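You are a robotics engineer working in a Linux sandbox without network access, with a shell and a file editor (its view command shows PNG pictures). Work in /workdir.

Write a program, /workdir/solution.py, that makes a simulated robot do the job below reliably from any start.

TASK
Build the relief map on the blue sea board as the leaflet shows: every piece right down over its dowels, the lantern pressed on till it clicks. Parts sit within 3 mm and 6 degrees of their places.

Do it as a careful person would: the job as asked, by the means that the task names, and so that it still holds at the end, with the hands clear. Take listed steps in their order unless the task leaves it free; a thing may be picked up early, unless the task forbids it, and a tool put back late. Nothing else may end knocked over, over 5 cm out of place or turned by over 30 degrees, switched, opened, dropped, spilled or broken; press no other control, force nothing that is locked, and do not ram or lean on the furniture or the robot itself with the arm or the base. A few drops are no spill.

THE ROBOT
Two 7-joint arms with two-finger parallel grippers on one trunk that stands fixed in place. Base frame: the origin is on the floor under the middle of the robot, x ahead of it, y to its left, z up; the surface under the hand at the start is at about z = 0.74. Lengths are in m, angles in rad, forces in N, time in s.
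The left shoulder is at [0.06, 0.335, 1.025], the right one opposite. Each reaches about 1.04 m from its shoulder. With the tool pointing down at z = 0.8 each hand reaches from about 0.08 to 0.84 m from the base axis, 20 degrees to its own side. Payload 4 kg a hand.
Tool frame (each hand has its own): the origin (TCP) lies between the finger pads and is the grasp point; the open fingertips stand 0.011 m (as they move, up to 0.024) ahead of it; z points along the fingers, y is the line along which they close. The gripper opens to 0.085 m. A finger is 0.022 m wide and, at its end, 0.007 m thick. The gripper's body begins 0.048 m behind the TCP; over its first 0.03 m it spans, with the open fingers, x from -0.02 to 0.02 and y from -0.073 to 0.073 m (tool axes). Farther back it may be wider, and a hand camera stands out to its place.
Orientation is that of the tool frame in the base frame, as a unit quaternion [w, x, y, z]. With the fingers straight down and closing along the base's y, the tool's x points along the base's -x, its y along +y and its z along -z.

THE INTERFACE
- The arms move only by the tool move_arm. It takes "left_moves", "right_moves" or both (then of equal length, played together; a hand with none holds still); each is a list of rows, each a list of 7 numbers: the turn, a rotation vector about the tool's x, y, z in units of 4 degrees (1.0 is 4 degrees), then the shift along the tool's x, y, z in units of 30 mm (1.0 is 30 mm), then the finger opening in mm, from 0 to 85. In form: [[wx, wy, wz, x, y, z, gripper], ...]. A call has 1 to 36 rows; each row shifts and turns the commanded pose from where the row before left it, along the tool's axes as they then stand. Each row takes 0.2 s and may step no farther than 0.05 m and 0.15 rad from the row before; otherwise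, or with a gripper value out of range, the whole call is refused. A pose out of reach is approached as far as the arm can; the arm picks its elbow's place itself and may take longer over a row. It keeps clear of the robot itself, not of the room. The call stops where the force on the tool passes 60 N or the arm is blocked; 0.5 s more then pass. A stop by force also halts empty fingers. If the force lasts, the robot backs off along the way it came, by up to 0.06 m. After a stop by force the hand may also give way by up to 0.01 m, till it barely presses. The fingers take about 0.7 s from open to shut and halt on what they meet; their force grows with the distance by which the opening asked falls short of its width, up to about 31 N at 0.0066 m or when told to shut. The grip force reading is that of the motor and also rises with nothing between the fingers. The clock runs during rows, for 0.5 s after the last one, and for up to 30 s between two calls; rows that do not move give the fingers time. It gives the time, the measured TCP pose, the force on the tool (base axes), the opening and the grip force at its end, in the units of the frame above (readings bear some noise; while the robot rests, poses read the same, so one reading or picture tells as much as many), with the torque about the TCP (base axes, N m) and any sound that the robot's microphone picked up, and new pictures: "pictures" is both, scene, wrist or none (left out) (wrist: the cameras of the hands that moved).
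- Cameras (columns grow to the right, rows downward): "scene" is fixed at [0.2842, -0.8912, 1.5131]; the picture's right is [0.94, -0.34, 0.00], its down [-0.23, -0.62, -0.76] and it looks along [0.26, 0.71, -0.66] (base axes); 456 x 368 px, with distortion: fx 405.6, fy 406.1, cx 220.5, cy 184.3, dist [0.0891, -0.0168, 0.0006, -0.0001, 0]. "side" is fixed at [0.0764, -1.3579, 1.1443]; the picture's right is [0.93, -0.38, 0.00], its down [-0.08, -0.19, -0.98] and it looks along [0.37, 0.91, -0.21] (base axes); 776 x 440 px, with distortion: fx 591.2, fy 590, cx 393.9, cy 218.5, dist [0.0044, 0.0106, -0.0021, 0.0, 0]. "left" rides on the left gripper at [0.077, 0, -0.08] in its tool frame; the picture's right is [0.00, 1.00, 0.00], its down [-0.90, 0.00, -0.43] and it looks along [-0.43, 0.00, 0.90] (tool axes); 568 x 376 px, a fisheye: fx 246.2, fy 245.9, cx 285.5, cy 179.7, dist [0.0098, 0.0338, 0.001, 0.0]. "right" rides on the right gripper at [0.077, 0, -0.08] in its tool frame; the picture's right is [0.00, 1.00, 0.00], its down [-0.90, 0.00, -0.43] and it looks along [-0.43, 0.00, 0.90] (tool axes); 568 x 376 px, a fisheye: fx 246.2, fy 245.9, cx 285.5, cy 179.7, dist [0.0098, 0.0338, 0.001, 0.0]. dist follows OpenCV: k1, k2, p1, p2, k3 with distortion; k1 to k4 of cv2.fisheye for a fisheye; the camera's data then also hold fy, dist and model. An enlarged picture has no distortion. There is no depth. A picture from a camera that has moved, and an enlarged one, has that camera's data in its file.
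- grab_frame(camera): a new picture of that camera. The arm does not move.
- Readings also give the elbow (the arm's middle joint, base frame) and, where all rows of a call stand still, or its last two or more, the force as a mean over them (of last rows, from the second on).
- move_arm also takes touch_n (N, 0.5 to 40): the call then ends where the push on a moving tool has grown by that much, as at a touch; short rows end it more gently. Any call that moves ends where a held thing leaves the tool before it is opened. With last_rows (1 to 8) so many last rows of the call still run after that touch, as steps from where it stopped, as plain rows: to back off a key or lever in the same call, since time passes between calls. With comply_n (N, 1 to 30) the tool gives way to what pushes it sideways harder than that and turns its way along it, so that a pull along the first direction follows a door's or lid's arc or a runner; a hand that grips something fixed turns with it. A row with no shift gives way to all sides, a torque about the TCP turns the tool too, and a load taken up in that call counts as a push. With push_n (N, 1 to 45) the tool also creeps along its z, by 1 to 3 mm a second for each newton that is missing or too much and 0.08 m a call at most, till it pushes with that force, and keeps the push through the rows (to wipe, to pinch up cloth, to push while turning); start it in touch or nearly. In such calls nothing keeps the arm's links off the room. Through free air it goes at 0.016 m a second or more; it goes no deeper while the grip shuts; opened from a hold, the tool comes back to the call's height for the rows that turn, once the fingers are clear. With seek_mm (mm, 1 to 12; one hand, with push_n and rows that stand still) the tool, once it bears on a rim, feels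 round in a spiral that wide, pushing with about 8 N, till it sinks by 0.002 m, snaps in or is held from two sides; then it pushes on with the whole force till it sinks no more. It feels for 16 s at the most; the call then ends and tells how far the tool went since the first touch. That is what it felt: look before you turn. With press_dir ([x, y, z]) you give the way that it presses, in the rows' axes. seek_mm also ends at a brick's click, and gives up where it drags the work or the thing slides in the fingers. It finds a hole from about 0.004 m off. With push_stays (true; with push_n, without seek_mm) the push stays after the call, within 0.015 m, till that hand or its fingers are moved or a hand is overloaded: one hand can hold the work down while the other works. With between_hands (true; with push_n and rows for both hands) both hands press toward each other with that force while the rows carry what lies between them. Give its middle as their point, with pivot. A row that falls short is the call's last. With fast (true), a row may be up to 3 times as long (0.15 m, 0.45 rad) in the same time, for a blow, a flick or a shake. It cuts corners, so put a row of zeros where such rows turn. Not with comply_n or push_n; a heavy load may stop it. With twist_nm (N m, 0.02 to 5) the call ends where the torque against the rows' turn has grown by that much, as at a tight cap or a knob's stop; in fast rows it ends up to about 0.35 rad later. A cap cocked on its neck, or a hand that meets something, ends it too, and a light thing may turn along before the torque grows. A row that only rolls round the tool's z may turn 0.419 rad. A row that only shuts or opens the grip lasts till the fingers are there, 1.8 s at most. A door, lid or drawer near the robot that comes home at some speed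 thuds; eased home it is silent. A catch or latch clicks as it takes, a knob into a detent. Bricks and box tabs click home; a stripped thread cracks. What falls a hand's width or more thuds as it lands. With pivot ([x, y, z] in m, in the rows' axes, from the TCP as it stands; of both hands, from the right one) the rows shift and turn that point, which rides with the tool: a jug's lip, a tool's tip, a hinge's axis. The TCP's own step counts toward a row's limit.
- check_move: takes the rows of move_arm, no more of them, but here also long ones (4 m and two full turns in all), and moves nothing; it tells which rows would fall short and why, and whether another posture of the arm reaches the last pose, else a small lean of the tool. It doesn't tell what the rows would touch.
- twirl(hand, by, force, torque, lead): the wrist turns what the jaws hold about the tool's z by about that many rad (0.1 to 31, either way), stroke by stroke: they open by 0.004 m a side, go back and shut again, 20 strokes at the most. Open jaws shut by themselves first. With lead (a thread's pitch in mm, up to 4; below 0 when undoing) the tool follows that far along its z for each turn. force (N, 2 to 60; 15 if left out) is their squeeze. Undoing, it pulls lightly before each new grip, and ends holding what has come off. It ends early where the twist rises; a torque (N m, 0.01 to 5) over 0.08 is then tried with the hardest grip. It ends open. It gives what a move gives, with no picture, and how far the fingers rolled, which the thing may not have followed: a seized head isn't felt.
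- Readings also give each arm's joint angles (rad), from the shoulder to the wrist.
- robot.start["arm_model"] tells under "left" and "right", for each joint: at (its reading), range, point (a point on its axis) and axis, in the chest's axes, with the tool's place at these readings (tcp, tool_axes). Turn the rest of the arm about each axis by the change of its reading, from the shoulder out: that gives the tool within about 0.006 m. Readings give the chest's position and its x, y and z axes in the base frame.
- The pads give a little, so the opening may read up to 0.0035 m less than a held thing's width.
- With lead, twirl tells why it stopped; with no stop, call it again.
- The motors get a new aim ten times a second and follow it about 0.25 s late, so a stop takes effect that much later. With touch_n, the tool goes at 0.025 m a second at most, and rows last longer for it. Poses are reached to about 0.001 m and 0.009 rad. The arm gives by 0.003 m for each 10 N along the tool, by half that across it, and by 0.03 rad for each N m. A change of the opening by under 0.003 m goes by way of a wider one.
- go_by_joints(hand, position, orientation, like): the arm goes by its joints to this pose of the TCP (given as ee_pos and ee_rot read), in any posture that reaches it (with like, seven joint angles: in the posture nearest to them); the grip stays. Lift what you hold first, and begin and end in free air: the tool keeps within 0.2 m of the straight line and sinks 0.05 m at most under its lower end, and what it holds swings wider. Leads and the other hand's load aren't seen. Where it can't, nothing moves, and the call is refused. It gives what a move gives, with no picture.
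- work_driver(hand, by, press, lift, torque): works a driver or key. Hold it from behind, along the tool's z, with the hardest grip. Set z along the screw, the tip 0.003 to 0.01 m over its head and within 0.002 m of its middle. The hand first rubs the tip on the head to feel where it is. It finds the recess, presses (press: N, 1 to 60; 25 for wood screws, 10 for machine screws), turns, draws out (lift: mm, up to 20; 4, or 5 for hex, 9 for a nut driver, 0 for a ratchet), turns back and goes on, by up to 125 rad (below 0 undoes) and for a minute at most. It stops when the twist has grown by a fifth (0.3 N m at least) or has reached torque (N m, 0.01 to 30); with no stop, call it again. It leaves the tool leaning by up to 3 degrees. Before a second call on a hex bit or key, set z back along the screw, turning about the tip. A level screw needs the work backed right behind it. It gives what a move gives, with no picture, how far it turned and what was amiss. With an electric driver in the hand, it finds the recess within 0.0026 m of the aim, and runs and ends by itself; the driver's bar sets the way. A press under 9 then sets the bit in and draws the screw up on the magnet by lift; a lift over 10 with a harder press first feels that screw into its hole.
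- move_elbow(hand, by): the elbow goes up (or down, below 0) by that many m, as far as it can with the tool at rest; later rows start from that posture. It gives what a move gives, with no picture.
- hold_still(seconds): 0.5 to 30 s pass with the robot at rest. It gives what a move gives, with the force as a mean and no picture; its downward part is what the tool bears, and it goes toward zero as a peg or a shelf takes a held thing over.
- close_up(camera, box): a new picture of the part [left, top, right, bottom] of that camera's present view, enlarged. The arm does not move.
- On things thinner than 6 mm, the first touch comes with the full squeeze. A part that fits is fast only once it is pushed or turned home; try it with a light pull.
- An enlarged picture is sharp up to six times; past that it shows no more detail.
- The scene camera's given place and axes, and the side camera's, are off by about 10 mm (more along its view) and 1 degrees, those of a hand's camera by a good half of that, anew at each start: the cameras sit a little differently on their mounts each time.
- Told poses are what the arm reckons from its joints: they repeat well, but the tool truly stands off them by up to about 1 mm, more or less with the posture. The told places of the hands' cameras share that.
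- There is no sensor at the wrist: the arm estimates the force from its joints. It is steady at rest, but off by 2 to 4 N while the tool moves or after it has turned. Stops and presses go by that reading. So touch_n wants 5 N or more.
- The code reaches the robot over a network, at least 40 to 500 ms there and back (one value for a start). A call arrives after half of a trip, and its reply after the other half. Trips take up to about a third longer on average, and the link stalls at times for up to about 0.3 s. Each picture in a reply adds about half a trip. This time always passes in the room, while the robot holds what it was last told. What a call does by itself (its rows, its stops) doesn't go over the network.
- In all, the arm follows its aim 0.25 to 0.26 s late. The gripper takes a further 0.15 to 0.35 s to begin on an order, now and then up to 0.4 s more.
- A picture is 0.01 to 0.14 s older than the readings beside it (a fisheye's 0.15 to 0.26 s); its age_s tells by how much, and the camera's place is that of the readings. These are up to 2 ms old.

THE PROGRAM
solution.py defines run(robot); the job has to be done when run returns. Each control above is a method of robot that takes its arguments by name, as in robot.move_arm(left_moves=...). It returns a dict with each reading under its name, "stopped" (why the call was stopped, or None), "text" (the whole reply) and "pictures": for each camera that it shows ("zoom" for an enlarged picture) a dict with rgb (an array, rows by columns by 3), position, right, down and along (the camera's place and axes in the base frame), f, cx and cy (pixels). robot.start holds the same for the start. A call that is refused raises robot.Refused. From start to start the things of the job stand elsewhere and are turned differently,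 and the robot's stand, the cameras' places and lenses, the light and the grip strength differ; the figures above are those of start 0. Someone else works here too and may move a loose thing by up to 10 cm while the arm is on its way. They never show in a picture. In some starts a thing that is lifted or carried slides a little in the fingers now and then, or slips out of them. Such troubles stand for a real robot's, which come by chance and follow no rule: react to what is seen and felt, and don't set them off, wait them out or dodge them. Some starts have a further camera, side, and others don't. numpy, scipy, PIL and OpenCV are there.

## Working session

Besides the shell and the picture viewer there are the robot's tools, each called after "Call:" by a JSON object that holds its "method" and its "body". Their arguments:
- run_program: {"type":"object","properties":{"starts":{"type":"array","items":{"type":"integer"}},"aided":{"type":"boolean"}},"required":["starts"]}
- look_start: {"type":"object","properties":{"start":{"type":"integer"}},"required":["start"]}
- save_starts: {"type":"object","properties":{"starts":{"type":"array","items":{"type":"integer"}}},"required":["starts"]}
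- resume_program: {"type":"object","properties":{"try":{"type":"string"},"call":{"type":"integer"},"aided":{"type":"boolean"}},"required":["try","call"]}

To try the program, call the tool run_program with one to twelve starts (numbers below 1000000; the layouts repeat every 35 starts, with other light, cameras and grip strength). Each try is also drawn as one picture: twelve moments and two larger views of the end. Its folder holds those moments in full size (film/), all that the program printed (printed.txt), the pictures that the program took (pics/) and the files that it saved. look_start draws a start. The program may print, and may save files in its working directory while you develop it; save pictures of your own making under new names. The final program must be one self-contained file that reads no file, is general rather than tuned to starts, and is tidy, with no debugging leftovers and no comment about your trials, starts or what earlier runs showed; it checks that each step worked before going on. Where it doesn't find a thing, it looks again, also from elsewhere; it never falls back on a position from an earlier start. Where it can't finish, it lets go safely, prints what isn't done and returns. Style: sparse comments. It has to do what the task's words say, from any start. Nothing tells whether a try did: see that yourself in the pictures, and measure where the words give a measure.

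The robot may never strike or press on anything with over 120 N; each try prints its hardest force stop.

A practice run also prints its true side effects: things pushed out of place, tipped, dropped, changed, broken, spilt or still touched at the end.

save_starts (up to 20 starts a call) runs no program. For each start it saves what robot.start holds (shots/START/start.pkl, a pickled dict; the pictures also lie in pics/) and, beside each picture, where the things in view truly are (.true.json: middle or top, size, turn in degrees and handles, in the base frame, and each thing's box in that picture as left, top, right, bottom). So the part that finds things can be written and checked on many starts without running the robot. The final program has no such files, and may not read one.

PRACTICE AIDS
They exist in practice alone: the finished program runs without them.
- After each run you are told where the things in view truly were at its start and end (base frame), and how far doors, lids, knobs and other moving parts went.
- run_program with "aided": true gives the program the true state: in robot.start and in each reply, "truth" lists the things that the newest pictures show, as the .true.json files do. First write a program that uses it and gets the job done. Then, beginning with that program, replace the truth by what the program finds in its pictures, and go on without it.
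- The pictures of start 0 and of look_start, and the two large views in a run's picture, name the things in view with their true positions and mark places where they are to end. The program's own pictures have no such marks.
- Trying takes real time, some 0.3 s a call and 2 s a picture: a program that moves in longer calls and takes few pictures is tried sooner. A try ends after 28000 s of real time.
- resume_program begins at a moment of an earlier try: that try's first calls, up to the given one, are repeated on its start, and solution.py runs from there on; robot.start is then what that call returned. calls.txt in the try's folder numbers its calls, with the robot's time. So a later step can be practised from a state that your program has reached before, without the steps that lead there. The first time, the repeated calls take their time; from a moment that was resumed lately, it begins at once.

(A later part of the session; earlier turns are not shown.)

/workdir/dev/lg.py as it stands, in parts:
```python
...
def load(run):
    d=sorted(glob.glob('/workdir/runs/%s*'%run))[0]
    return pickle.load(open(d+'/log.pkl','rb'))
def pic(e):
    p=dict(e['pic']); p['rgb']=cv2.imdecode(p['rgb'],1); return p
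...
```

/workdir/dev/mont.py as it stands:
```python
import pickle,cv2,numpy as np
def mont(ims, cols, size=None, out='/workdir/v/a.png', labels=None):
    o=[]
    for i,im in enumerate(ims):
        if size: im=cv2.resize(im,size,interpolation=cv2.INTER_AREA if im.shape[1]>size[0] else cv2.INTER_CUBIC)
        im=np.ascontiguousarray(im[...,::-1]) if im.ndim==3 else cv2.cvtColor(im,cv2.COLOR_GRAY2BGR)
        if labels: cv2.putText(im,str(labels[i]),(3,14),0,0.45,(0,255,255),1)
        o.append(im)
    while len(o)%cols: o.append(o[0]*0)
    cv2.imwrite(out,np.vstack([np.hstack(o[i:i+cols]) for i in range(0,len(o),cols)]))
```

Call:
{"method": "run_program", "body": {"starts": [4,5,6,8,9,10,12,13,14,15,24,18]}}

```text
start 4: the program ran to its end; ended at 289 s after 106 calls; force stops 0; side effects: none; picture: runs/013_start4/film.png
truly, at the start (base frame, m): long beach layer middle [0.623, 0.273, 0.746], turned -178.0 degrees; middle beach layer middle [0.6, 0.525, 0.746], turned -107.0 degrees; short beach layer middle [0.812, -0.196, 0.746], turned 165.0 degrees; long grass layer middle [0.716, 0.37, 0.746], turned -14.0 degrees; short grass layer middle [0.469, -0.243, 0.746], turned 3.0 degrees; rock layer middle [0.9, -0.3, 0.746], turned 6.0 degrees; long hill layer middle [0.839, 0.513, 0.746], turned 2.0 degrees; short hill layer middle [0.606, -0.268, 0.746], turned 176.0 degrees; snow layer middle [0.572, 0.379, 0.746], turned -62.0 degrees; model tree middle [0.557, -0.431, 0.762], turned 171.0 degrees; model tree middle [0.442, -0.149, 0.762], turned 85.0 degrees; model tree middle [0.686, -0.197, 0.762], turned -159.0 degrees; model tree middle [0.58, -0.379, 0.762], turned 21.0 degrees; castle tower middle [0.606, -0.165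, 0.761], turned -53.0 degrees; model lighthouse middle [0.772, -0.433, 0.768], turned 154.0 degrees; model bridge middle [0.454, -0.032, 0.751], turned -97.0 degrees
truly, at the end (base frame, m): long beach layer middle [0.679, 0.068, 0.766], turned -90.0 degrees; middle beach layer middle [0.593, 0.14, 0.766], turned -90.0 degrees; short beach layer middle [0.593, -0.002, 0.766], turned -90.0 degrees; long grass layer middle [0.716, 0.37, 0.746], turned -14.0 degrees; short grass layer middle [0.469, -0.243, 0.746], turned 3.0 degrees; rock layer middle [0.525, 0.035, 0.766], turned -151.0 degrees; long hill layer middle [0.839, 0.513, 0.746], turned 2.0 degrees; short hill layer middle [0.606, -0.268, 0.746], turned 176.0 degrees; snow layer middle [0.572, 0.379, 0.746], turned -62.0 degrees; model tree middle [0.557, -0.431, 0.762], turned 171.0 degrees; model tree middle [0.442, -0.149, 0.762], turned 85.0 degrees; model tree middle [0.686, -0.197, 0.762], turned -159.0 degrees; model tree middle [0.58, -0.379, 0.762], turned 21.0 degrees; castle tower middle [0.606, -0.165, 0.761], turned -53.0 degrees; model lighthouse middle [0.772, -0.433, 0.768], turned 154.0 degrees; model bridge middle [0.454, -0.032, 0.751], turned -97.0 degrees
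[50] SETBACK DROP middle beach [0.6  0.45 0.86] 132.9 False
[50] SETBACK the middle beach slipped out
[88] SETBACK DROP rock [0.59 0.03 0.82] 250.8 False
[88] SETBACK the rock slipped out
[106] SETBACK the rock is not to be seen
real 649 s, cpu 13 s, 64 calls, 40 views

start 5: the program ran to its end; ended at 689 s after 247 calls; force stops 0; side effects: none; picture: runs/013_start5/film.png
truly, at the start (base frame, m): long beach layer middle [0.597, 0.328, 0.746], turned -1.0 degrees; middle beach layer middle [0.768, 0.595, 0.746], turned -4.0 degrees; short beach layer middle [0.529, -0.083, 0.746], turned -175.0 degrees; long grass layer middle [0.857, 0.433, 0.746], turned 180.0 degrees; short grass layer middle [0.67, -0.138, 0.746], turned 124.0 degrees; rock layer middle [0.786, -0.292, 0.746], turned 67.0 degrees; long hill layer middle [0.684, 0.493, 0.746], turned -160.0 degrees; short hill layer middle [0.624, -0.318, 0.746], turned -148.0 degrees; snow layer middle [0.466, 0.45, 0.746], turned 96.0 degrees; model tree middle [0.597, -0.251, 0.762], turned 86.0 degrees; model tree middle [0.653, -0.221, 0.762], turned -50.0 degrees; model tree middle [0.367, -0.261, 0.762], turned -154.0 degrees; model tree middle [0.592, -0.146, 0.762], turned -18.0 degrees; castle tower middle [0.421, -0.059, 0.761], turned -152.0 degrees; model lighthouse middle [0.671, -0.421, 0.768], turned 171.0 degrees; model bridge middle [0.858, -0.13, 0.751], turned 160.0 degrees
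truly, at the end (base frame, m): long beach layer middle [0.729, 0.117, 0.766], turned -90.0 degrees; middle beach layer middle [0.643, 0.189, 0.766], turned -90.0 degrees; short beach layer middle [0.643, 0.048, 0.766], turned -90.0 degrees; long grass layer middle [0.729, 0.12, 0.778], turned -90.0 degrees; short grass layer middle [0.643, 0.175, 0.778], turned -90.0 degrees; rock layer middle [0.643, 0.067, 0.778], turned -90.0 degrees; long hill layer middle [0.729, 0.11, 0.79], turned -90.0 degrees; short hill layer middle [0.643, 0.174, 0.79], turned -90.0 degrees; snow layer middle [0.73, 0.11, 0.802], turned -90.0 degrees; model tree middle [0.643, 0.233, 0.794], turned 41.0 degrees; model tree middle [0.644, 0.161, 0.818], turned -5.0 degrees; model tree middle [0.729, 0.219, 0.794], turned -94.0 degrees; model tree middle [0.73, 0.182, 0.806], turned -18.0 degrees; castle tower middle [0.729, 0.093, 0.829], turned -123.0 degrees; model lighthouse middle [0.643, 0.056, 0.812], turned -145.0 degrees; model bridge middle [0.687, 0.014, 0.783], turned -180.0 degrees
[247] END
real 1316 s, cpu 23 s, 167 calls, 77 views

start 6: the program ran to its end; ended at 626 s after 250 calls; force stops 0; side effects: none; picture: runs/013_start6/film.png
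truly, at the start (base frame, m): long beach layer middle [0.602, 0.397, 0.746], turned 179.0 degrees; middle beach layer middle [0.478, 0.557, 0.746], turned 8.0 degrees; short beach layer middle [0.424, -0.066, 0.746], turned -157.0 degrees; long grass layer middle [0.677, 0.47, 0.746], turned 0.0 degrees; short grass layer middle [0.517, -0.364, 0.746], turned -57.0 degrees; rock layer middle [0.732, -0.074, 0.746], turned -43.0 degrees; long hill layer middle [0.642, 0.585, 0.746], turned -54.0 degrees; short hill layer middle [0.843, -0.072, 0.746], turned 89.0 degrees; snow layer middle [0.426, 0.263, 0.746], turned -107.0 degrees; model tree middle [0.458, -0.204, 0.762], turned 176.0 degrees; model tree middle [0.589, -0.249, 0.762], turned 30.0 degrees; model tree middle [0.446, 0.017, 0.762], turned 80.0 degrees; model tree middle [0.707, -0.252, 0.762], turned 44.0 degrees; castle tower middle [0.468, 0.075, 0.761], turned 153.0 degrees; model lighthouse middle [0.505, -0.267, 0.768], turned -20.0 degrees; model bridge middle [0.578, -0.022, 0.751], turned -9.0 degrees
truly, at the end (base frame, m): long beach layer middle [0.679, 0.167, 0.766], turned -90.0 degrees; middle beach layer middle [0.594, 0.24, 0.766], turned -90.0 degrees; short beach layer middle [0.593, 0.098, 0.766], turned -90.0 degrees; long grass layer middle [0.68, 0.17, 0.778], turned -90.0 degrees; short grass layer middle [0.592, 0.225, 0.778], turned -90.0 degrees; rock layer middle [0.593, 0.116, 0.778], turned -90.0 degrees; long hill layer middle [0.679, 0.16, 0.79], turned -90.0 degrees; short hill layer middle [0.593, 0.224, 0.79], turned -90.0 degrees; snow layer middle [0.679, 0.16, 0.802], turned -90.0 degrees; model tree middle [0.679, 0.27, 0.794], turned -140.0 degrees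; model tree middle [0.593, 0.283, 0.794], turned 7.0 degrees; model tree middle [0.679, 0.231, 0.806], turned 103.0 degrees; model tree middle [0.593, 0.21, 0.818], turned 93.0 degrees; castle tower middle [0.679, 0.143, 0.829], turned 168.0 degrees; model lighthouse middle [0.594, 0.106, 0.812], turned 7.0 degrees; model bridge middle [0.636, 0.064, 0.783], turned 180.0 degrees
[124] SETBACK DROP short hill [0.7  0.02 0.86] 316.4 True
[124] SETBACK the short hill slipped out
[250] END
real 1258 s, cpu 24 s, 169 calls, 78 views

start 8: the program ran to its end; ended at 618 s after 242 calls; force stops 0; side effects: none; picture: runs/013_start8/film.png
truly, at the start (base frame, m): long beach layer middle [0.622, 0.327, 0.746], turned -177.0 degrees; middle beach layer middle [0.555, 0.6, 0.746], turned 74.0 degrees; short beach layer middle [0.426, -0.245, 0.746], turned -83.0 degrees; long grass layer middle [0.65, 0.407, 0.746], turned -178.0 degrees; short grass layer middle [0.734, -0.344, 0.746], turned -128.0 degrees; rock layer middle [0.384, -0.083, 0.746], turned 58.0 degrees; long hill layer middle [0.871, 0.495, 0.746], turned -52.0 degrees; short hill layer middle [0.857, -0.225, 0.746], turned -166.0 degrees; snow layer middle [0.338, 0.392, 0.746], turned 50.0 degrees; model tree middle [0.544, -0.118, 0.762], turned 82.0 degrees; model tree middle [0.738, -0.184, 0.762], turned -39.0 degrees; model tree middle [0.611, -0.232, 0.762], turned 93.0 degrees; model tree middle [0.422, 0.003, 0.762], turned -75.0 degrees; castle tower middle [0.453, 0.122, 0.761], turned 51.0 degrees; model lighthouse middle [0.691, -0.106, 0.768], turned 79.0 degrees; model bridge middle [0.8, -0.089, 0.751], turned -173.0 degrees
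truly, at the end (base frame, m): long beach layer middle [0.679, 0.117, 0.766], turned -90.0 degrees; middle beach layer middle [0.593, 0.19, 0.766], turned -90.0 degrees; short beach layer middle [0.593, 0.048, 0.766], turned -90.0 degrees; long grass layer middle [0.679, 0.119, 0.778], turned -90.0 degrees; short grass layer middle [0.593, 0.176, 0.778], turned -90.0 degrees; rock layer middle [0.593, 0.066, 0.778], turned -90.0 degrees; long hill layer middle [0.679, 0.11, 0.79], turned -90.0 degrees; short hill layer middle [0.594, 0.175, 0.79], turned -90.0 degrees; snow layer middle [0.68, 0.11, 0.802], turned -90.0 degrees; model tree middle [0.68, 0.182, 0.806], turned 118.0 degrees; model tree middle [0.593, 0.161, 0.818], turned -3.0 degrees; model tree middle [0.593, 0.233, 0.794], turned 54.0 degrees; model tree middle [0.68, 0.22, 0.794], turned -45.0 degrees; castle tower middle [0.679, 0.094, 0.829], turned 61.0 degrees; model lighthouse middle [0.593, 0.056, 0.812], turned 95.0 degrees; model bridge middle [0.636, 0.014, 0.783], turned -180.0 degrees
[177] SETBACK the tower is not where it was
[242] END
real 1222 s, cpu 26 s, 161 calls, 77 views

start 9: the program ran to its end; ended at 656 s after 257 calls; force stops 0; side effects: none; picture: runs/013_start9/film.png
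truly, at the start (base frame, m): long beach layer middle [0.618, 0.218, 0.746], turned -178.0 degrees; middle beach layer middle [0.59, 0.484, 0.746], turned 69.0 degrees; short beach layer middle [0.537, -0.288, 0.746], turned -169.0 degrees; long grass layer middle [0.581, 0.351, 0.746], turned -1.0 degrees; short grass layer middle [0.661, -0.407, 0.746], turned -7.0 degrees; rock layer middle [0.837, -0.248, 0.746], turned 115.0 degrees; long hill layer middle [0.847, 0.483, 0.746], turned 136.0 degrees; short hill layer middle [0.732, -0.513, 0.746], turned 86.0 degrees; snow layer middle [0.374, 0.085, 0.746], turned 16.0 degrees; model tree middle [0.692, -0.292, 0.762], turned -62.0 degrees; model tree middle [0.899, -0.235, 0.762], turned 157.0 degrees; model tree middle [0.389, -0.437, 0.762], turned 63.0 degrees; model tree middle [0.766, -0.4, 0.762], turned -147.0 degrees; castle tower middle [0.337, -0.124, 0.761], turned 93.0 degrees; model lighthouse middle [0.765, -0.173, 0.768], turned 67.0 degrees; model bridge middle [0.662, -0.21, 0.751], turned -165.0 degrees
truly, at the end (base frame, m): long beach layer middle [0.678, 0.018, 0.766], turned -90.0 degrees; middle beach layer middle [0.593, 0.09, 0.766], turned -90.0 degrees; short beach layer middle [0.593, -0.052, 0.766], turned -90.0 degrees; long grass layer middle [0.679, 0.02, 0.778], turned -90.0 degrees; short grass layer middle [0.593, 0.076, 0.778], turned -90.0 degrees; rock layer middle [0.593, -0.033, 0.778], turned -90.0 degrees; long hill layer middle [0.679, 0.01, 0.79], turned -90.0 degrees; short hill layer middle [0.593, 0.075, 0.79], turned -90.0 degrees; snow layer middle [0.679, 0.01, 0.802], turned -90.0 degrees; model tree middle [0.679, 0.082, 0.806], turned -32.0 degrees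; model tree middle [0.594, 0.061, 0.818], turned -167.0 degrees; model tree middle [0.593, 0.134, 0.794], turned 63.0 degrees; model tree middle [0.679, 0.12, 0.794], turned -102.0 degrees; castle tower middle [0.679, -0.007, 0.829], turned 123.0 degrees; model lighthouse middle [0.594, -0.044, 0.812], turned 87.0 degrees; model bridge middle [0.636, -0.086, 0.783], turned 0.0 degrees
[162] SETBACK DROP snow [0.54 0.06 0.89] 430.7 True
[162] SETBACK the snow slipped out
[257] END
real 1303 s, cpu 27 s, 172 calls, 79 views

start 10: the program ran to its end; ended at 588 s after 239 calls; force stops 0; side effects: none; picture: runs/013_start10/film.png
truly, at the start (base frame, m): long beach layer middle [0.627, 0.385, 0.746], turned 180.0 degrees; middle beach layer middle [0.312, 0.367, 0.746], turned 143.0 degrees; short beach layer middle [0.411, 0.076, 0.746], turned -73.0 degrees; long grass layer middle [0.87, 0.437, 0.746], turned 146.0 degrees; short grass layer middle [0.486, -0.358, 0.746], turned -69.0 degrees; rock layer middle [0.698, -0.287, 0.746], turned -162.0 degrees; long hill layer middle [0.633, 0.53, 0.746], turned -29.0 degrees; short hill layer middle [0.654, -0.067, 0.746], turned 171.0 degrees; snow layer middle [0.558, 0.646, 0.746], turned 57.0 degrees; model tree middle [0.773, -0.268, 0.762], turned 148.0 degrees; model tree middle [0.602, -0.206, 0.762], turned 98.0 degrees; model tree middle [0.471, -0.046, 0.762], turned 126.0 degrees; model tree middle [0.666, -0.145, 0.762], turned 26.0 degrees; castle tower middle [0.358, -0.104, 0.761], turned -33.0 degrees; model lighthouse middle [0.874, -0.218, 0.768], turned -20.0 degrees; model bridge middle [0.511, -0.151, 0.751], turned -80.0 degrees
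truly, at the end (base frame, m): long beach layer middle [0.679, 0.167, 0.766], turned -90.0 degrees; middle beach layer middle [0.593, 0.24, 0.766], turned -90.0 degrees; short beach layer middle [0.593, 0.098, 0.766], turned -90.0 degrees; long grass layer middle [0.679, 0.17, 0.778], turned -90.0 degrees; short grass layer middle [0.593, 0.225, 0.778], turned -91.0 degrees; rock layer middle [0.593, 0.116, 0.778], turned -90.0 degrees; long hill layer middle [0.679, 0.159, 0.79], turned -90.0 degrees; short hill layer middle [0.594, 0.224, 0.79], turned -90.0 degrees; snow layer middle [0.68, 0.161, 0.802], turned -90.0 degrees; model tree middle [0.593, 0.211, 0.818], turned -167.0 degrees; model tree middle [0.68, 0.232, 0.806], turned -158.0 degrees; model tree middle [0.679, 0.27, 0.794], turned 158.0 degrees; model tree middle [0.593, 0.283, 0.794], turned 133.0 degrees; castle tower middle [0.679, 0.144, 0.829], turned 12.0 degrees; model lighthouse middle [0.593, 0.105, 0.812], turned 25.0 degrees; model bridge middle [0.636, 0.063, 0.783], turned 0.0 degrees
[75] SETBACK the rock is not where it was
[239] END
real 1240 s, cpu 27 s, 156 calls, 80 views

start 12: the program ran to its end; ended at 217 s after 86 calls; force stops 0; side effects: rl rock e is still touched; picture: runs/013_start12/film.png
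truly, at the start (base frame, m): long beach layer middle [0.584, 0.587, 0.746], turned 0.0 degrees; middle beach layer middle [0.471, 0.378, 0.746], turned -9.0 degrees; short beach layer middle [0.391, 0.021, 0.746], turned -159.0 degrees; long grass layer middle [0.64, 0.41, 0.746], turned 171.0 degrees; short grass layer middle [0.362, -0.317, 0.746], turned 166.0 degrees; rock layer middle [0.866, -0.25, 0.746], turned 77.0 degrees; long hill layer middle [0.796, 0.378, 0.746], turned 173.0 degrees; short hill layer middle [0.664, -0.246, 0.746], turned -89.0 degrees; snow layer middle [0.412, 0.143, 0.746], turned -90.0 degrees; model tree middle [0.488, -0.27, 0.762], turned 152.0 degrees; model tree middle [0.55, -0.447, 0.762], turned -144.0 degrees; model tree middle [0.666, -0.416, 0.762], turned 34.0 degrees; model tree middle [0.524, -0.34, 0.762], turned -138.0 degrees; castle tower middle [0.663, -0.359, 0.761], turned -40.0 degrees; model lighthouse middle [0.756, -0.241, 0.768], turned -164.0 degrees; model bridge middle [0.519, -0.203, 0.751], turned -163.0 degrees
truly, at the end (base frame, m): long beach layer middle [0.679, 0.068, 0.766], turned -90.0 degrees; middle beach layer middle [0.594, 0.14, 0.766], turned -90.0 degrees; short beach layer middle [0.593, -0.003, 0.766], turned -90.0 degrees; long grass layer middle [0.64, 0.41, 0.746], turned 171.0 degrees; short grass layer middle [0.362, -0.317, 0.746], turned 166.0 degrees; rock layer middle [0.78, -0.285, 0.746], turned 77.0 degrees; long hill layer middle [0.796, 0.378, 0.746], turned 173.0 degrees; short hill layer middle [0.664, -0.246, 0.746], turned -89.0 degrees; snow layer middle [0.412, 0.143, 0.746], turned -90.0 degrees; model tree middle [0.488, -0.27, 0.762], turned 152.0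 degrees; model tree middle [0.55, -0.447, 0.762], turned -144.0 degrees; model tree middle [0.666, -0.416, 0.762], turned 34.0 degrees; model tree middle [0.524, -0.34, 0.762], turned -138.0 degrees; castle tower middle [0.663, -0.359, 0.761], turned -40.0 degrees; model lighthouse middle [0.756, -0.241, 0.768], turned -164.0 degrees; model bridge middle [0.519, -0.203, 0.751], turned -163.0 degrees
[86] SETBACK no clear way
real 506 s, cpu 14 s, 50 calls, 34 views

start 13: the program ran to its end; ended at 731 s after 250 calls; force stops 0; side effects: none; picture: runs/013_start13/film.png
truly, at the start (base frame, m): long beach layer middle [0.67, 0.192, 0.746], turned -178.0 degrees; middle beach layer middle [0.535, 0.383, 0.746], turned 91.0 degrees; short beach layer middle [0.615, -0.329, 0.746], turned 99.0 degrees; long grass layer middle [0.635, 0.435, 0.746], turned 100.0 degrees; short grass layer middle [0.454, -0.222, 0.746], turned 160.0 degrees; rock layer middle [0.851, -0.541, 0.746], turned -84.0 degrees; long hill layer middle [0.789, 0.344, 0.746], turned -109.0 degrees; short hill layer middle [0.753, -0.366, 0.746], turned -3.0 degrees; snow layer middle [0.448, 0.231, 0.746], turned -166.0 degrees; model tree middle [0.807, -0.422, 0.762], turned 0.0 degrees; model tree middle [0.634, -0.572, 0.762], turned -17.0 degrees; model tree middle [0.681, -0.48, 0.762], turned -93.0 degrees; model tree middle [0.577, -0.465, 0.762], turned 117.0 degrees; castle tower middle [0.484, -0.511, 0.761], turned -36.0 degrees; model lighthouse middle [0.78, -0.291, 0.768], turned 52.0 degrees; model bridge middle [0.743, -0.231, 0.751], turned 8.0 degrees
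truly, at the end (base frame, m): long beach layer middle [0.729, -0.033, 0.766], turned -90.0 degrees; middle beach layer middle [0.643, 0.039, 0.766], turned -90.0 degrees; short beach layer middle [0.643, -0.103, 0.766], turned -90.0 degrees; long grass layer middle [0.729, -0.031, 0.778], turned -90.0 degrees; short grass layer middle [0.643, 0.025, 0.778], turned -90.0 degrees; rock layer middle [0.643, -0.084, 0.778], turned -90.0 degrees; long hill layer middle [0.729, -0.04, 0.79], turned -91.0 degrees; short hill layer middle [0.643, 0.025, 0.79], turned -90.0 degrees; snow layer middle [0.73, -0.04, 0.802], turned -90.0 degrees; model tree middle [0.729, 0.07, 0.794], turned 39.0 degrees; model tree middle [0.729, 0.032, 0.806], turned 38.0 degrees; model tree middle [0.643, 0.084, 0.794], turned -42.0 degrees; model tree middle [0.643, 0.011, 0.818], turned 160.0 degrees; castle tower middle [0.729, -0.057, 0.829], turned -37.0 degrees; model lighthouse middle [0.643, -0.094, 0.812], turned 70.0 degrees; model bridge middle [0.686, -0.137, 0.783], turned 0.0 degrees
[250] END
real 1342 s, cpu 23 s, 166 calls, 81 views

start 14: the program ran to its end; ended at 298 s after 123 calls; force stops 0; side effects: none; picture: runs/013_start14/film.png
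truly, at the start (base frame, m): long beach layer middle [0.677, 0.185, 0.746], turned -180.0 degrees; middle beach layer middle [0.846, 0.401, 0.746], turned 25.0 degrees; short beach layer middle [0.469, -0.15, 0.746], turned 94.0 degrees; long grass layer middle [0.684, 0.28, 0.746], turned -19.0 degrees; short grass layer middle [0.875, -0.489, 0.746], turned 70.0 degrees; rock layer middle [0.775, -0.382, 0.746], turned 10.0 degrees; long hill layer middle [0.598, 0.427, 0.746], turned -154.0 degrees; short hill layer middle [0.666, -0.45, 0.746], turned 111.0 degrees; snow layer middle [0.523, 0.315, 0.746], turned 12.0 degrees; model tree middle [0.461, -0.244, 0.762], turned 54.0 degrees; model tree middle [0.615, -0.226, 0.762], turned 172.0 degrees; model tree middle [0.559, -0.342, 0.762], turned 150.0 degrees; model tree middle [0.587, -0.572, 0.762], turned 27.0 degrees; castle tower middle [0.743, -0.519, 0.761], turned -102.0 degrees; model lighthouse middle [0.435, -0.532, 0.768], turned 5.0 degrees; model bridge middle [0.693, -0.302, 0.751], turned 104.0 degrees
truly, at the end (base frame, m): long beach layer middle [0.729, -0.033, 0.766], turned -90.0 degrees; middle beach layer middle [0.643, 0.04, 0.766], turned -90.0 degrees; short beach layer middle [0.643, -0.102, 0.766], turned -90.0 degrees; long grass layer middle [0.684, 0.28, 0.746], turned -19.0 degrees; short grass layer middle [0.684, -0.529, 0.746], turned 71.0 degrees; rock layer middle [0.643, -0.083, 0.778], turned -90.0 degrees; long hill layer middle [0.598, 0.427, 0.746], turned -154.0 degrees; short hill layer middle [0.666, -0.45, 0.746], turned 111.0 degrees; snow layer middle [0.523, 0.315, 0.746], turned 12.0 degrees; model tree middle [0.461, -0.244, 0.762], turned 54.0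 degrees; model tree middle [0.615, -0.226, 0.762], turned 172.0 degrees; model tree middle [0.559, -0.342, 0.762], turned 150.0 degrees; model tree middle [0.587, -0.572, 0.762], turned 27.0 degrees; castle tower middle [0.649, -0.535, 0.761], turned -130.0 degrees; model lighthouse middle [0.435, -0.532, 0.768], turned 5.0 degrees; model bridge middle [0.693, -0.302, 0.751], turned 104.0 degrees
[109] SETBACK the grip missed the short grass
[116] SETBACK the grip missed the short grass
[123] SETBACK the grip missed the short grass
real 713 s, cpu 14 s, 77 calls, 43 views

start 15: the program ran to its end; ended at 802 s after 298 calls; force stops 0; side effects: none; picture: runs/013_start15/film.png
truly, at the start (base frame, m): long beach layer middle [0.672, 0.223, 0.746], turned 180.0 degrees; middle beach layer middle [0.488, 0.449, 0.746], turned 179.0 degrees; short beach layer middle [0.606, -0.21, 0.746], turned 179.0 degrees; long grass layer middle [0.696, 0.332, 0.746], turned 1.0 degrees; short grass layer middle [0.788, -0.259, 0.746], turned 35.0 degrees; rock layer middle [0.608, -0.38, 0.746], turned 110.0 degrees; long hill layer middle [0.887, 0.363, 0.746], turned -107.0 degrees; short hill layer middle [0.414, -0.373, 0.746], turned -116.0 degrees; snow layer middle [0.432, 0.288, 0.746], turned -51.0 degrees; model tree middle [0.385, -0.145, 0.762], turned -160.0 degrees; model tree middle [0.868, -0.243, 0.762], turned -135.0 degrees; model tree middle [0.879, -0.452, 0.762], turned -37.0 degrees; model tree middle [0.529, -0.395, 0.762], turned 174.0 degrees; castle tower middle [0.606, -0.283, 0.761], turned -12.0 degrees; model lighthouse middle [0.696, -0.214, 0.768], turned 166.0 degrees; model bridge middle [0.446, -0.017,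 0.751], turned 24.0 degrees
truly, at the end (base frame, m): long beach layer middle [0.729, 0.017, 0.766], turned -90.0 degrees; middle beach layer middle [0.643, 0.091, 0.766], turned -90.0 degrees; short beach layer middle [0.643, -0.052, 0.766], turned -90.0 degrees; long grass layer middle [0.729, 0.02, 0.778], turned -90.0 degrees; short grass layer middle [0.643, 0.076, 0.778], turned -90.0 degrees; rock layer middle [0.643, -0.033, 0.778], turned -90.0 degrees; long hill layer middle [0.729, 0.01, 0.79], turned -90.0 degrees; short hill layer middle [0.643, 0.075, 0.79], turned -90.0 degrees; snow layer middle [0.73, 0.01, 0.802], turned -90.0 degrees; model tree middle [0.729, 0.119, 0.794], turned -120.0 degrees; model tree middle [0.642, 0.134, 0.794], turned -61.0 degrees; model tree middle [0.643, 0.061, 0.818], turned -8.0 degrees; model tree middle [0.729, 0.082, 0.806], turned 175.0 degrees; castle tower middle [0.729, -0.006, 0.829], turned 19.0 degrees; model lighthouse middle [0.643, -0.044, 0.812], turned -179.0 degrees; model bridge middle [0.686, -0.086, 0.783], turned -180.0 degrees
[67] SETBACK the grip missed the long beach
[78] SETBACK DROP long beach [0.63 0.21 0.89] 215.6 True
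[78] SETBACK the long beach slipped out
[280] SETBACK DROP lantern [ 0.72 -0.15  0.89] 765.3 True
[280] SETBACK the lantern slipped out
[298] SETBACK the lantern is not to be seen
real 1435 s, cpu 28 s, 196 calls, 94 views

start 24: the program ran to its end; ended at 766 s after 264 calls; force stops 0; side effects: none; picture: runs/013_start24/film.png
truly, at the start (base frame, m): long beach layer middle [0.675, 0.332, 0.746], turned -177.0 degrees; middle beach layer middle [0.622, 0.552, 0.746], turned -155.0 degrees; short beach layer middle [0.849, -0.161, 0.746], turned 15.0 degrees; long grass layer middle [0.793, 0.435, 0.746], turned -2.0 degrees; short grass layer middle [0.64, -0.12, 0.746], turned -88.0 degrees; rock layer middle [0.673, -0.299, 0.746], turned 26.0 degrees; long hill layer middle [0.848, 0.563, 0.746], turned 64.0 degrees; short hill layer middle [0.486, 0.143, 0.746], turned -104.0 degrees; snow layer middle [0.432, 0.289, 0.746], turned -19.0 degrees; model tree middle [0.661, -0.235, 0.762], turned 57.0 degrees; model tree middle [0.419, -0.304, 0.762], turned 60.0 degrees; model tree middle [0.504, -0.045, 0.762], turned -88.0 degrees; model tree middle [0.554, -0.41, 0.762], turned -138.0 degrees; castle tower middle [0.825, -0.356, 0.761], turned 103.0 degrees; model lighthouse middle [0.715, -0.123, 0.768], turned 149.0 degrees; model bridge middle [0.906, -0.328, 0.751], turned 74.0 degrees
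truly, at the end (base frame, m): long beach layer middle [0.729, 0.118, 0.766], turned -90.0 degrees; middle beach layer middle [0.643, 0.189, 0.766], turned -90.0 degrees; short beach layer middle [0.644, 0.048, 0.766], turned -90.0 degrees; long grass layer middle [0.729, 0.12, 0.778], turned -90.0 degrees; short grass layer middle [0.643, 0.175, 0.778], turned -90.0 degrees; rock layer middle [0.643, 0.066, 0.778], turned -90.0 degrees; long hill layer middle [0.729, 0.11, 0.79], turned -90.0 degrees; short hill layer middle [0.643, 0.175, 0.79], turned -90.0 degrees; snow layer middle [0.73, 0.11, 0.802], turned -90.0 degrees; model tree middle [0.643, 0.233, 0.794], turned 22.0 degrees; model tree middle [0.729, 0.182, 0.806], turned 45.0 degrees; model tree middle [0.729, 0.22, 0.794], turned -54.0 degrees; model tree middle [0.643, 0.161, 0.818], turned -48.0 degrees; castle tower middle [0.729, 0.094, 0.829], turned 132.0 degrees; model lighthouse middle [0.644, 0.056, 0.812], turned 164.0 degrees; model bridge middle [0.686, 0.014, 0.783], turned 0.0 degrees
[148] SETBACK the grip missed the snow
[264] END
real 1460 s, cpu 24 s, 179 calls, 83 views

start 18: the program ran to its end; ended at 703 s after 268 calls; force stops 0; side effects: none; picture: runs/013_start18/film.png
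truly, at the start (base frame, m): long beach layer middle [0.623, 0.401, 0.746], turned 178.0 degrees; middle beach layer middle [0.705, 0.642, 0.746], turned 71.0 degrees; short beach layer middle [0.593, -0.097, 0.746], turned -115.0 degrees; long grass layer middle [0.441, 0.532, 0.746], turned -162.0 degrees; short grass layer middle [0.465, -0.079, 0.746], turned -87.0 degrees; rock layer middle [0.715, -0.105, 0.746], turned 152.0 degrees; long hill layer middle [0.828, 0.509, 0.746], turned 114.0 degrees; short hill layer middle [0.806, -0.185, 0.746], turned 82.0 degrees; snow layer middle [0.592, 0.616, 0.746], turned 2.0 degrees; model tree middle [0.425, -0.329, 0.762], turned 117.0 degrees; model tree middle [0.552, -0.258, 0.762], turned 133.0 degrees; model tree middle [0.653, -0.373, 0.762], turned 157.0 degrees; model tree middle [0.581, -0.352, 0.762], turned 62.0 degrees; castle tower middle [0.63, -0.289, 0.761], turned -65.0 degrees; model lighthouse middle [0.761, -0.282, 0.768], turned -49.0 degrees; model bridge middle [0.901, -0.15, 0.751], turned -86.0 degrees
truly, at the end (base frame, m): long beach layer middle [0.679, 0.168, 0.766], turned -90.0 degrees; middle beach layer middle [0.594, 0.24, 0.766], turned -90.0 degrees; short beach layer middle [0.593, 0.098, 0.766], turned -90.0 degrees; long grass layer middle [0.679, 0.17, 0.778], turned -90.0 degrees; short grass layer middle [0.593, 0.226, 0.778], turned -90.0 degrees; rock layer middle [0.593, 0.117, 0.778], turned -90.0 degrees; long hill layer middle [0.679, 0.161, 0.79], turned -90.0 degrees; short hill layer middle [0.593, 0.225, 0.79], turned -90.0 degrees; snow layer middle [0.68, 0.161, 0.802], turned -90.0 degrees; model tree middle [0.679, 0.27, 0.794], turned 131.0 degrees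; model tree middle [0.679, 0.231, 0.806], turned -122.0 degrees; model tree middle [0.593, 0.284, 0.794], turned 174.0 degrees; model tree middle [0.593, 0.211, 0.818], turned 129.0 degrees; castle tower middle [0.679, 0.144, 0.829], turned 22.0 degrees; model lighthouse middle [0.594, 0.106, 0.812], turned -20.0 degrees; model bridge middle [0.637, 0.064, 0.783], turned -180.0 degrees
[63] SETBACK DROP long beach [0.66 0.29 0.89] 159.1 False
[63] SETBACK the long beach slipped out
[244] SETBACK not seated
[268] END
real 1440 s, cpu 25 s, 181 calls, 83 views
```

```bash
cd /workdir/runs; echo 12; tail -7 013_start12/notes.txt | cut -c1-140; echo 14; sed -n '/== short grass/,$p' 013_start14/notes.txt | cut -c1-150 | head -22; echo 18; grep -B13 -A2 "not seated" 013_start18/notes.txt | cut -c1-130; echo 15; grep -B3 "grip missed" 013_start15/notes.txt 013_start24/notes.txt| cut -c22-170
```

```text
12
[77] drag [-0.09 -0.04  0.  ] (0.8 0.3 0.6 | 0.2 0.3 -0.2) [-2.3 -0.3  1.6]
[78] dragged None [-0.09 -0.04 -0.  ] [2.6 2.1 6.8]
[82] drag result False [-86.05 -35.5   -0.11] (-54.3 75.6 -0.1 | -0.0 0.0 0.5)
[82] plan 0.9 direct
[84] take right lean 10 moved (0.2 0.3 0.2 | 0.0 -0.0 -0.2)
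[86] width 34.7 of 34.9 (-0.6 -0.6 -0.5 | -0.2 0.1 0.0) [0.9 1.9 3. ] None
[86] SETBACK no clear way
14
[84] == short grass
[86] take right lean 30 moved (0.7 0.5 0.6 | 0.0 0.0 -0.1)
[89] drag [-0.1  0.   0. ] (0.6 0.2 0.3 | -0.3 0.2 0.1) [-1.4  0.9  2.7]
[90] dragged None [-0.1 -0.   0. ] [ 2.9 -0.5  8.7]
[94] drag result False [-99.69  -1.98  -0.42] (-35.6 93.1 -0.4 | 0.0 -0.0 -0.0)
[96] take right lean 10 moved (0.3 0.1 0.7 | 0.0 -0.0 0.0)
[99] drag [-0.09 -0.04  0.  ] (0.8 -0.1 0.4 | 0.1 0.4 0.1) [-2.   0.1  4.1]
[100] dragged None [-0.09 -0.04  0.  ] [-0.1 -0.6  6.2]
[104] drag result False [-90.98 -38.59  -0.98] (-67.1 72.5 -1.0 | -0.0 0.0 0.1)
[104] plan 0.0 direct
[106] take right lean 20 moved (0.6 0.0 0.5 | 0.0 -0.0 -0.1)
[107] width 60.5 of 42.0 (11.1 -0.5 -31.3 | 0.2 0.0 0.0) [1.7 1.6 2.9] stopped in row 5 (right hand): the force on the tool changed by as much as was 
[109] SETBACK the grip missed the short grass
[111] plan 0.0 direct
[113] take right lean 20 moved (0.5 -0.2 0.4 | 0.0 -0.0 -0.0)
[114] width 60.5 of 42.0 (10.8 -1.1 -31.5 | 0.2 0.0 -0.3) [ 0.4 -0.6  1.1] stopped in row 6 (right hand): the force on the tool changed by as much as 
[116] SETBACK the grip missed the short grass
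[118] plan 0.0 direct
[120] take right lean 20 moved (0.3 0.0 0.5 | 0.0 -0.0 0.0)
[121] width 60.5 of 42.0 (11.2 -0.7 -31.0 | -0.2 -0.1 -0.0) [-0.1  0.6  0.4] stopped in row 6 (right hand): the force on the tool changed by as much a
[123] SETBACK the grip missed the short grass
18
[223] plan 1.8 direct
[226] take right lean 30 moved (0.6 0.5 0.1 | 0.0 -0.0 -0.0)
[228] width 24.8 of 25.0 (-0.2 0.8 -0.7 | 0.0 0.1 -0.0) [0.6 0.9 1. ] None
[230]   hold 0.90 29 (0.8 -0.4 -0.0 | 0.0 0.0 0.0) board 1.00 36 (-0.1 -0.2 0.0 | -0.0 -0.0 -0.1)
[231]   off (2.7 -0.2 13.7 | -0.2 -0.5 -0.0) down None (0.3 0.3 3.7 | 0.3 -0.0 -0.1) [ 0.2 -1.2  3.6]
[233]   hold 0.93 29 (0.1 -0.0 -0.0 | 0.0 0.0 0.0) board 1.00 36 (0.0 -0.1 0.0 | -0.0 -0.0 -0.0)
[234]   off (0.2 0.3 3.7 | 0.3 -0.0 0.0) down None (-0.1 -0.3 3.6 | 0.3 -0.0 0.0) [-2.2 -1.3  7.8]
[236]   hold 0.86 29 (-0.0 0.0 -0.0 | 0.0 0.0 0.0) board 1.00 36 (0.0 -0.0 0.0 | -0.0 -0.0 -0.1)
[237]   off (-0.1 -0.2 3.6 | 0.2 0.1 -0.0) down None (0.1 -0.1 3.6 | -0.2 0.1 0.1) [-2.5 -3.3 10.8]
[239]   hold 0.93 29 (-0.0 0.0 -0.0 | -0.0 0.0 -0.0) board 1.00 36 (0.0 -0.0 0.0 | -0.0 -0.0 -0.1)
[240]   off (0.1 -0.1 3.5 | -0.2 0.0 0.0) down None (0.1 -0.1 3.5 | 0.1 -0.2 0.0) [-1.3 -1.9 10.3]
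[242]   hold 0.96 28 (0.0 0.0 -0.0 | -0.0 0.0 -0.0) board 1.00 36 (-0.0 -0.1 0.0 | -0.0 0.0 -0.1)
[243]   off (0.2 -0.0 3.4 | 0.0 -0.2 0.0) down None (0.4 0.0 3.5 | 0.2 -0.3 0.0) [-2.3 -2.2 12.4]
[244] SETBACK not seated
[247]   set 0.98 50 (-0.2 -0.7 0.8 | 0.0 -0.0 0.0) board 1.00 39 (-0.0 0.1 -0.0 | 0.0 -0.0 -0.1)
[247] == tree
15
-[60] plan 1.0 direct
-[64] take right lean 40 moved (-0.7 1.0 -0.9 | -0.0 -0.0 0.0)
-[65] width 66.1 of 53.8 (5.1 -2.4 -4.2 | 0.4 0.3 0.3) [1.7 0.1 6.1] fell short
:[67] SETBACK the grip missed the long beach

-[142] plan 1.9 direct
-[144] take left lean 0 moved (-1.1 -0.9 -0.0 | -0.0 -0.0 -0.2)
-[146] width 0.0 of 33.3 (0.4 -0.0 -0.2 | 0.3 -0.1 0.1) [0.  0.  0.1] None
:[148] SETBACK the grip missed the snow
```

```bash
cd /workdir/dev; python - <<'E'
from lg import *
ims=[];lab=[]
for run,lo,hi,k in (('013_start4',89,92,1),('013_start15',281,284,1),('013_start14',95,112,4),('013_start18',238,250,2)):
  L=load(run); es=[e for e in L['views'] if lo<=e['n']<=hi]
  for e in es[-k:] if k>1 else es[:1]: ims.append(pic(e)['rgb']); lab.append(run[4:]+' %d'%e['n'])
mont(ims,4,(390,390),labels=lab)
E
```

```text
(no output)
```

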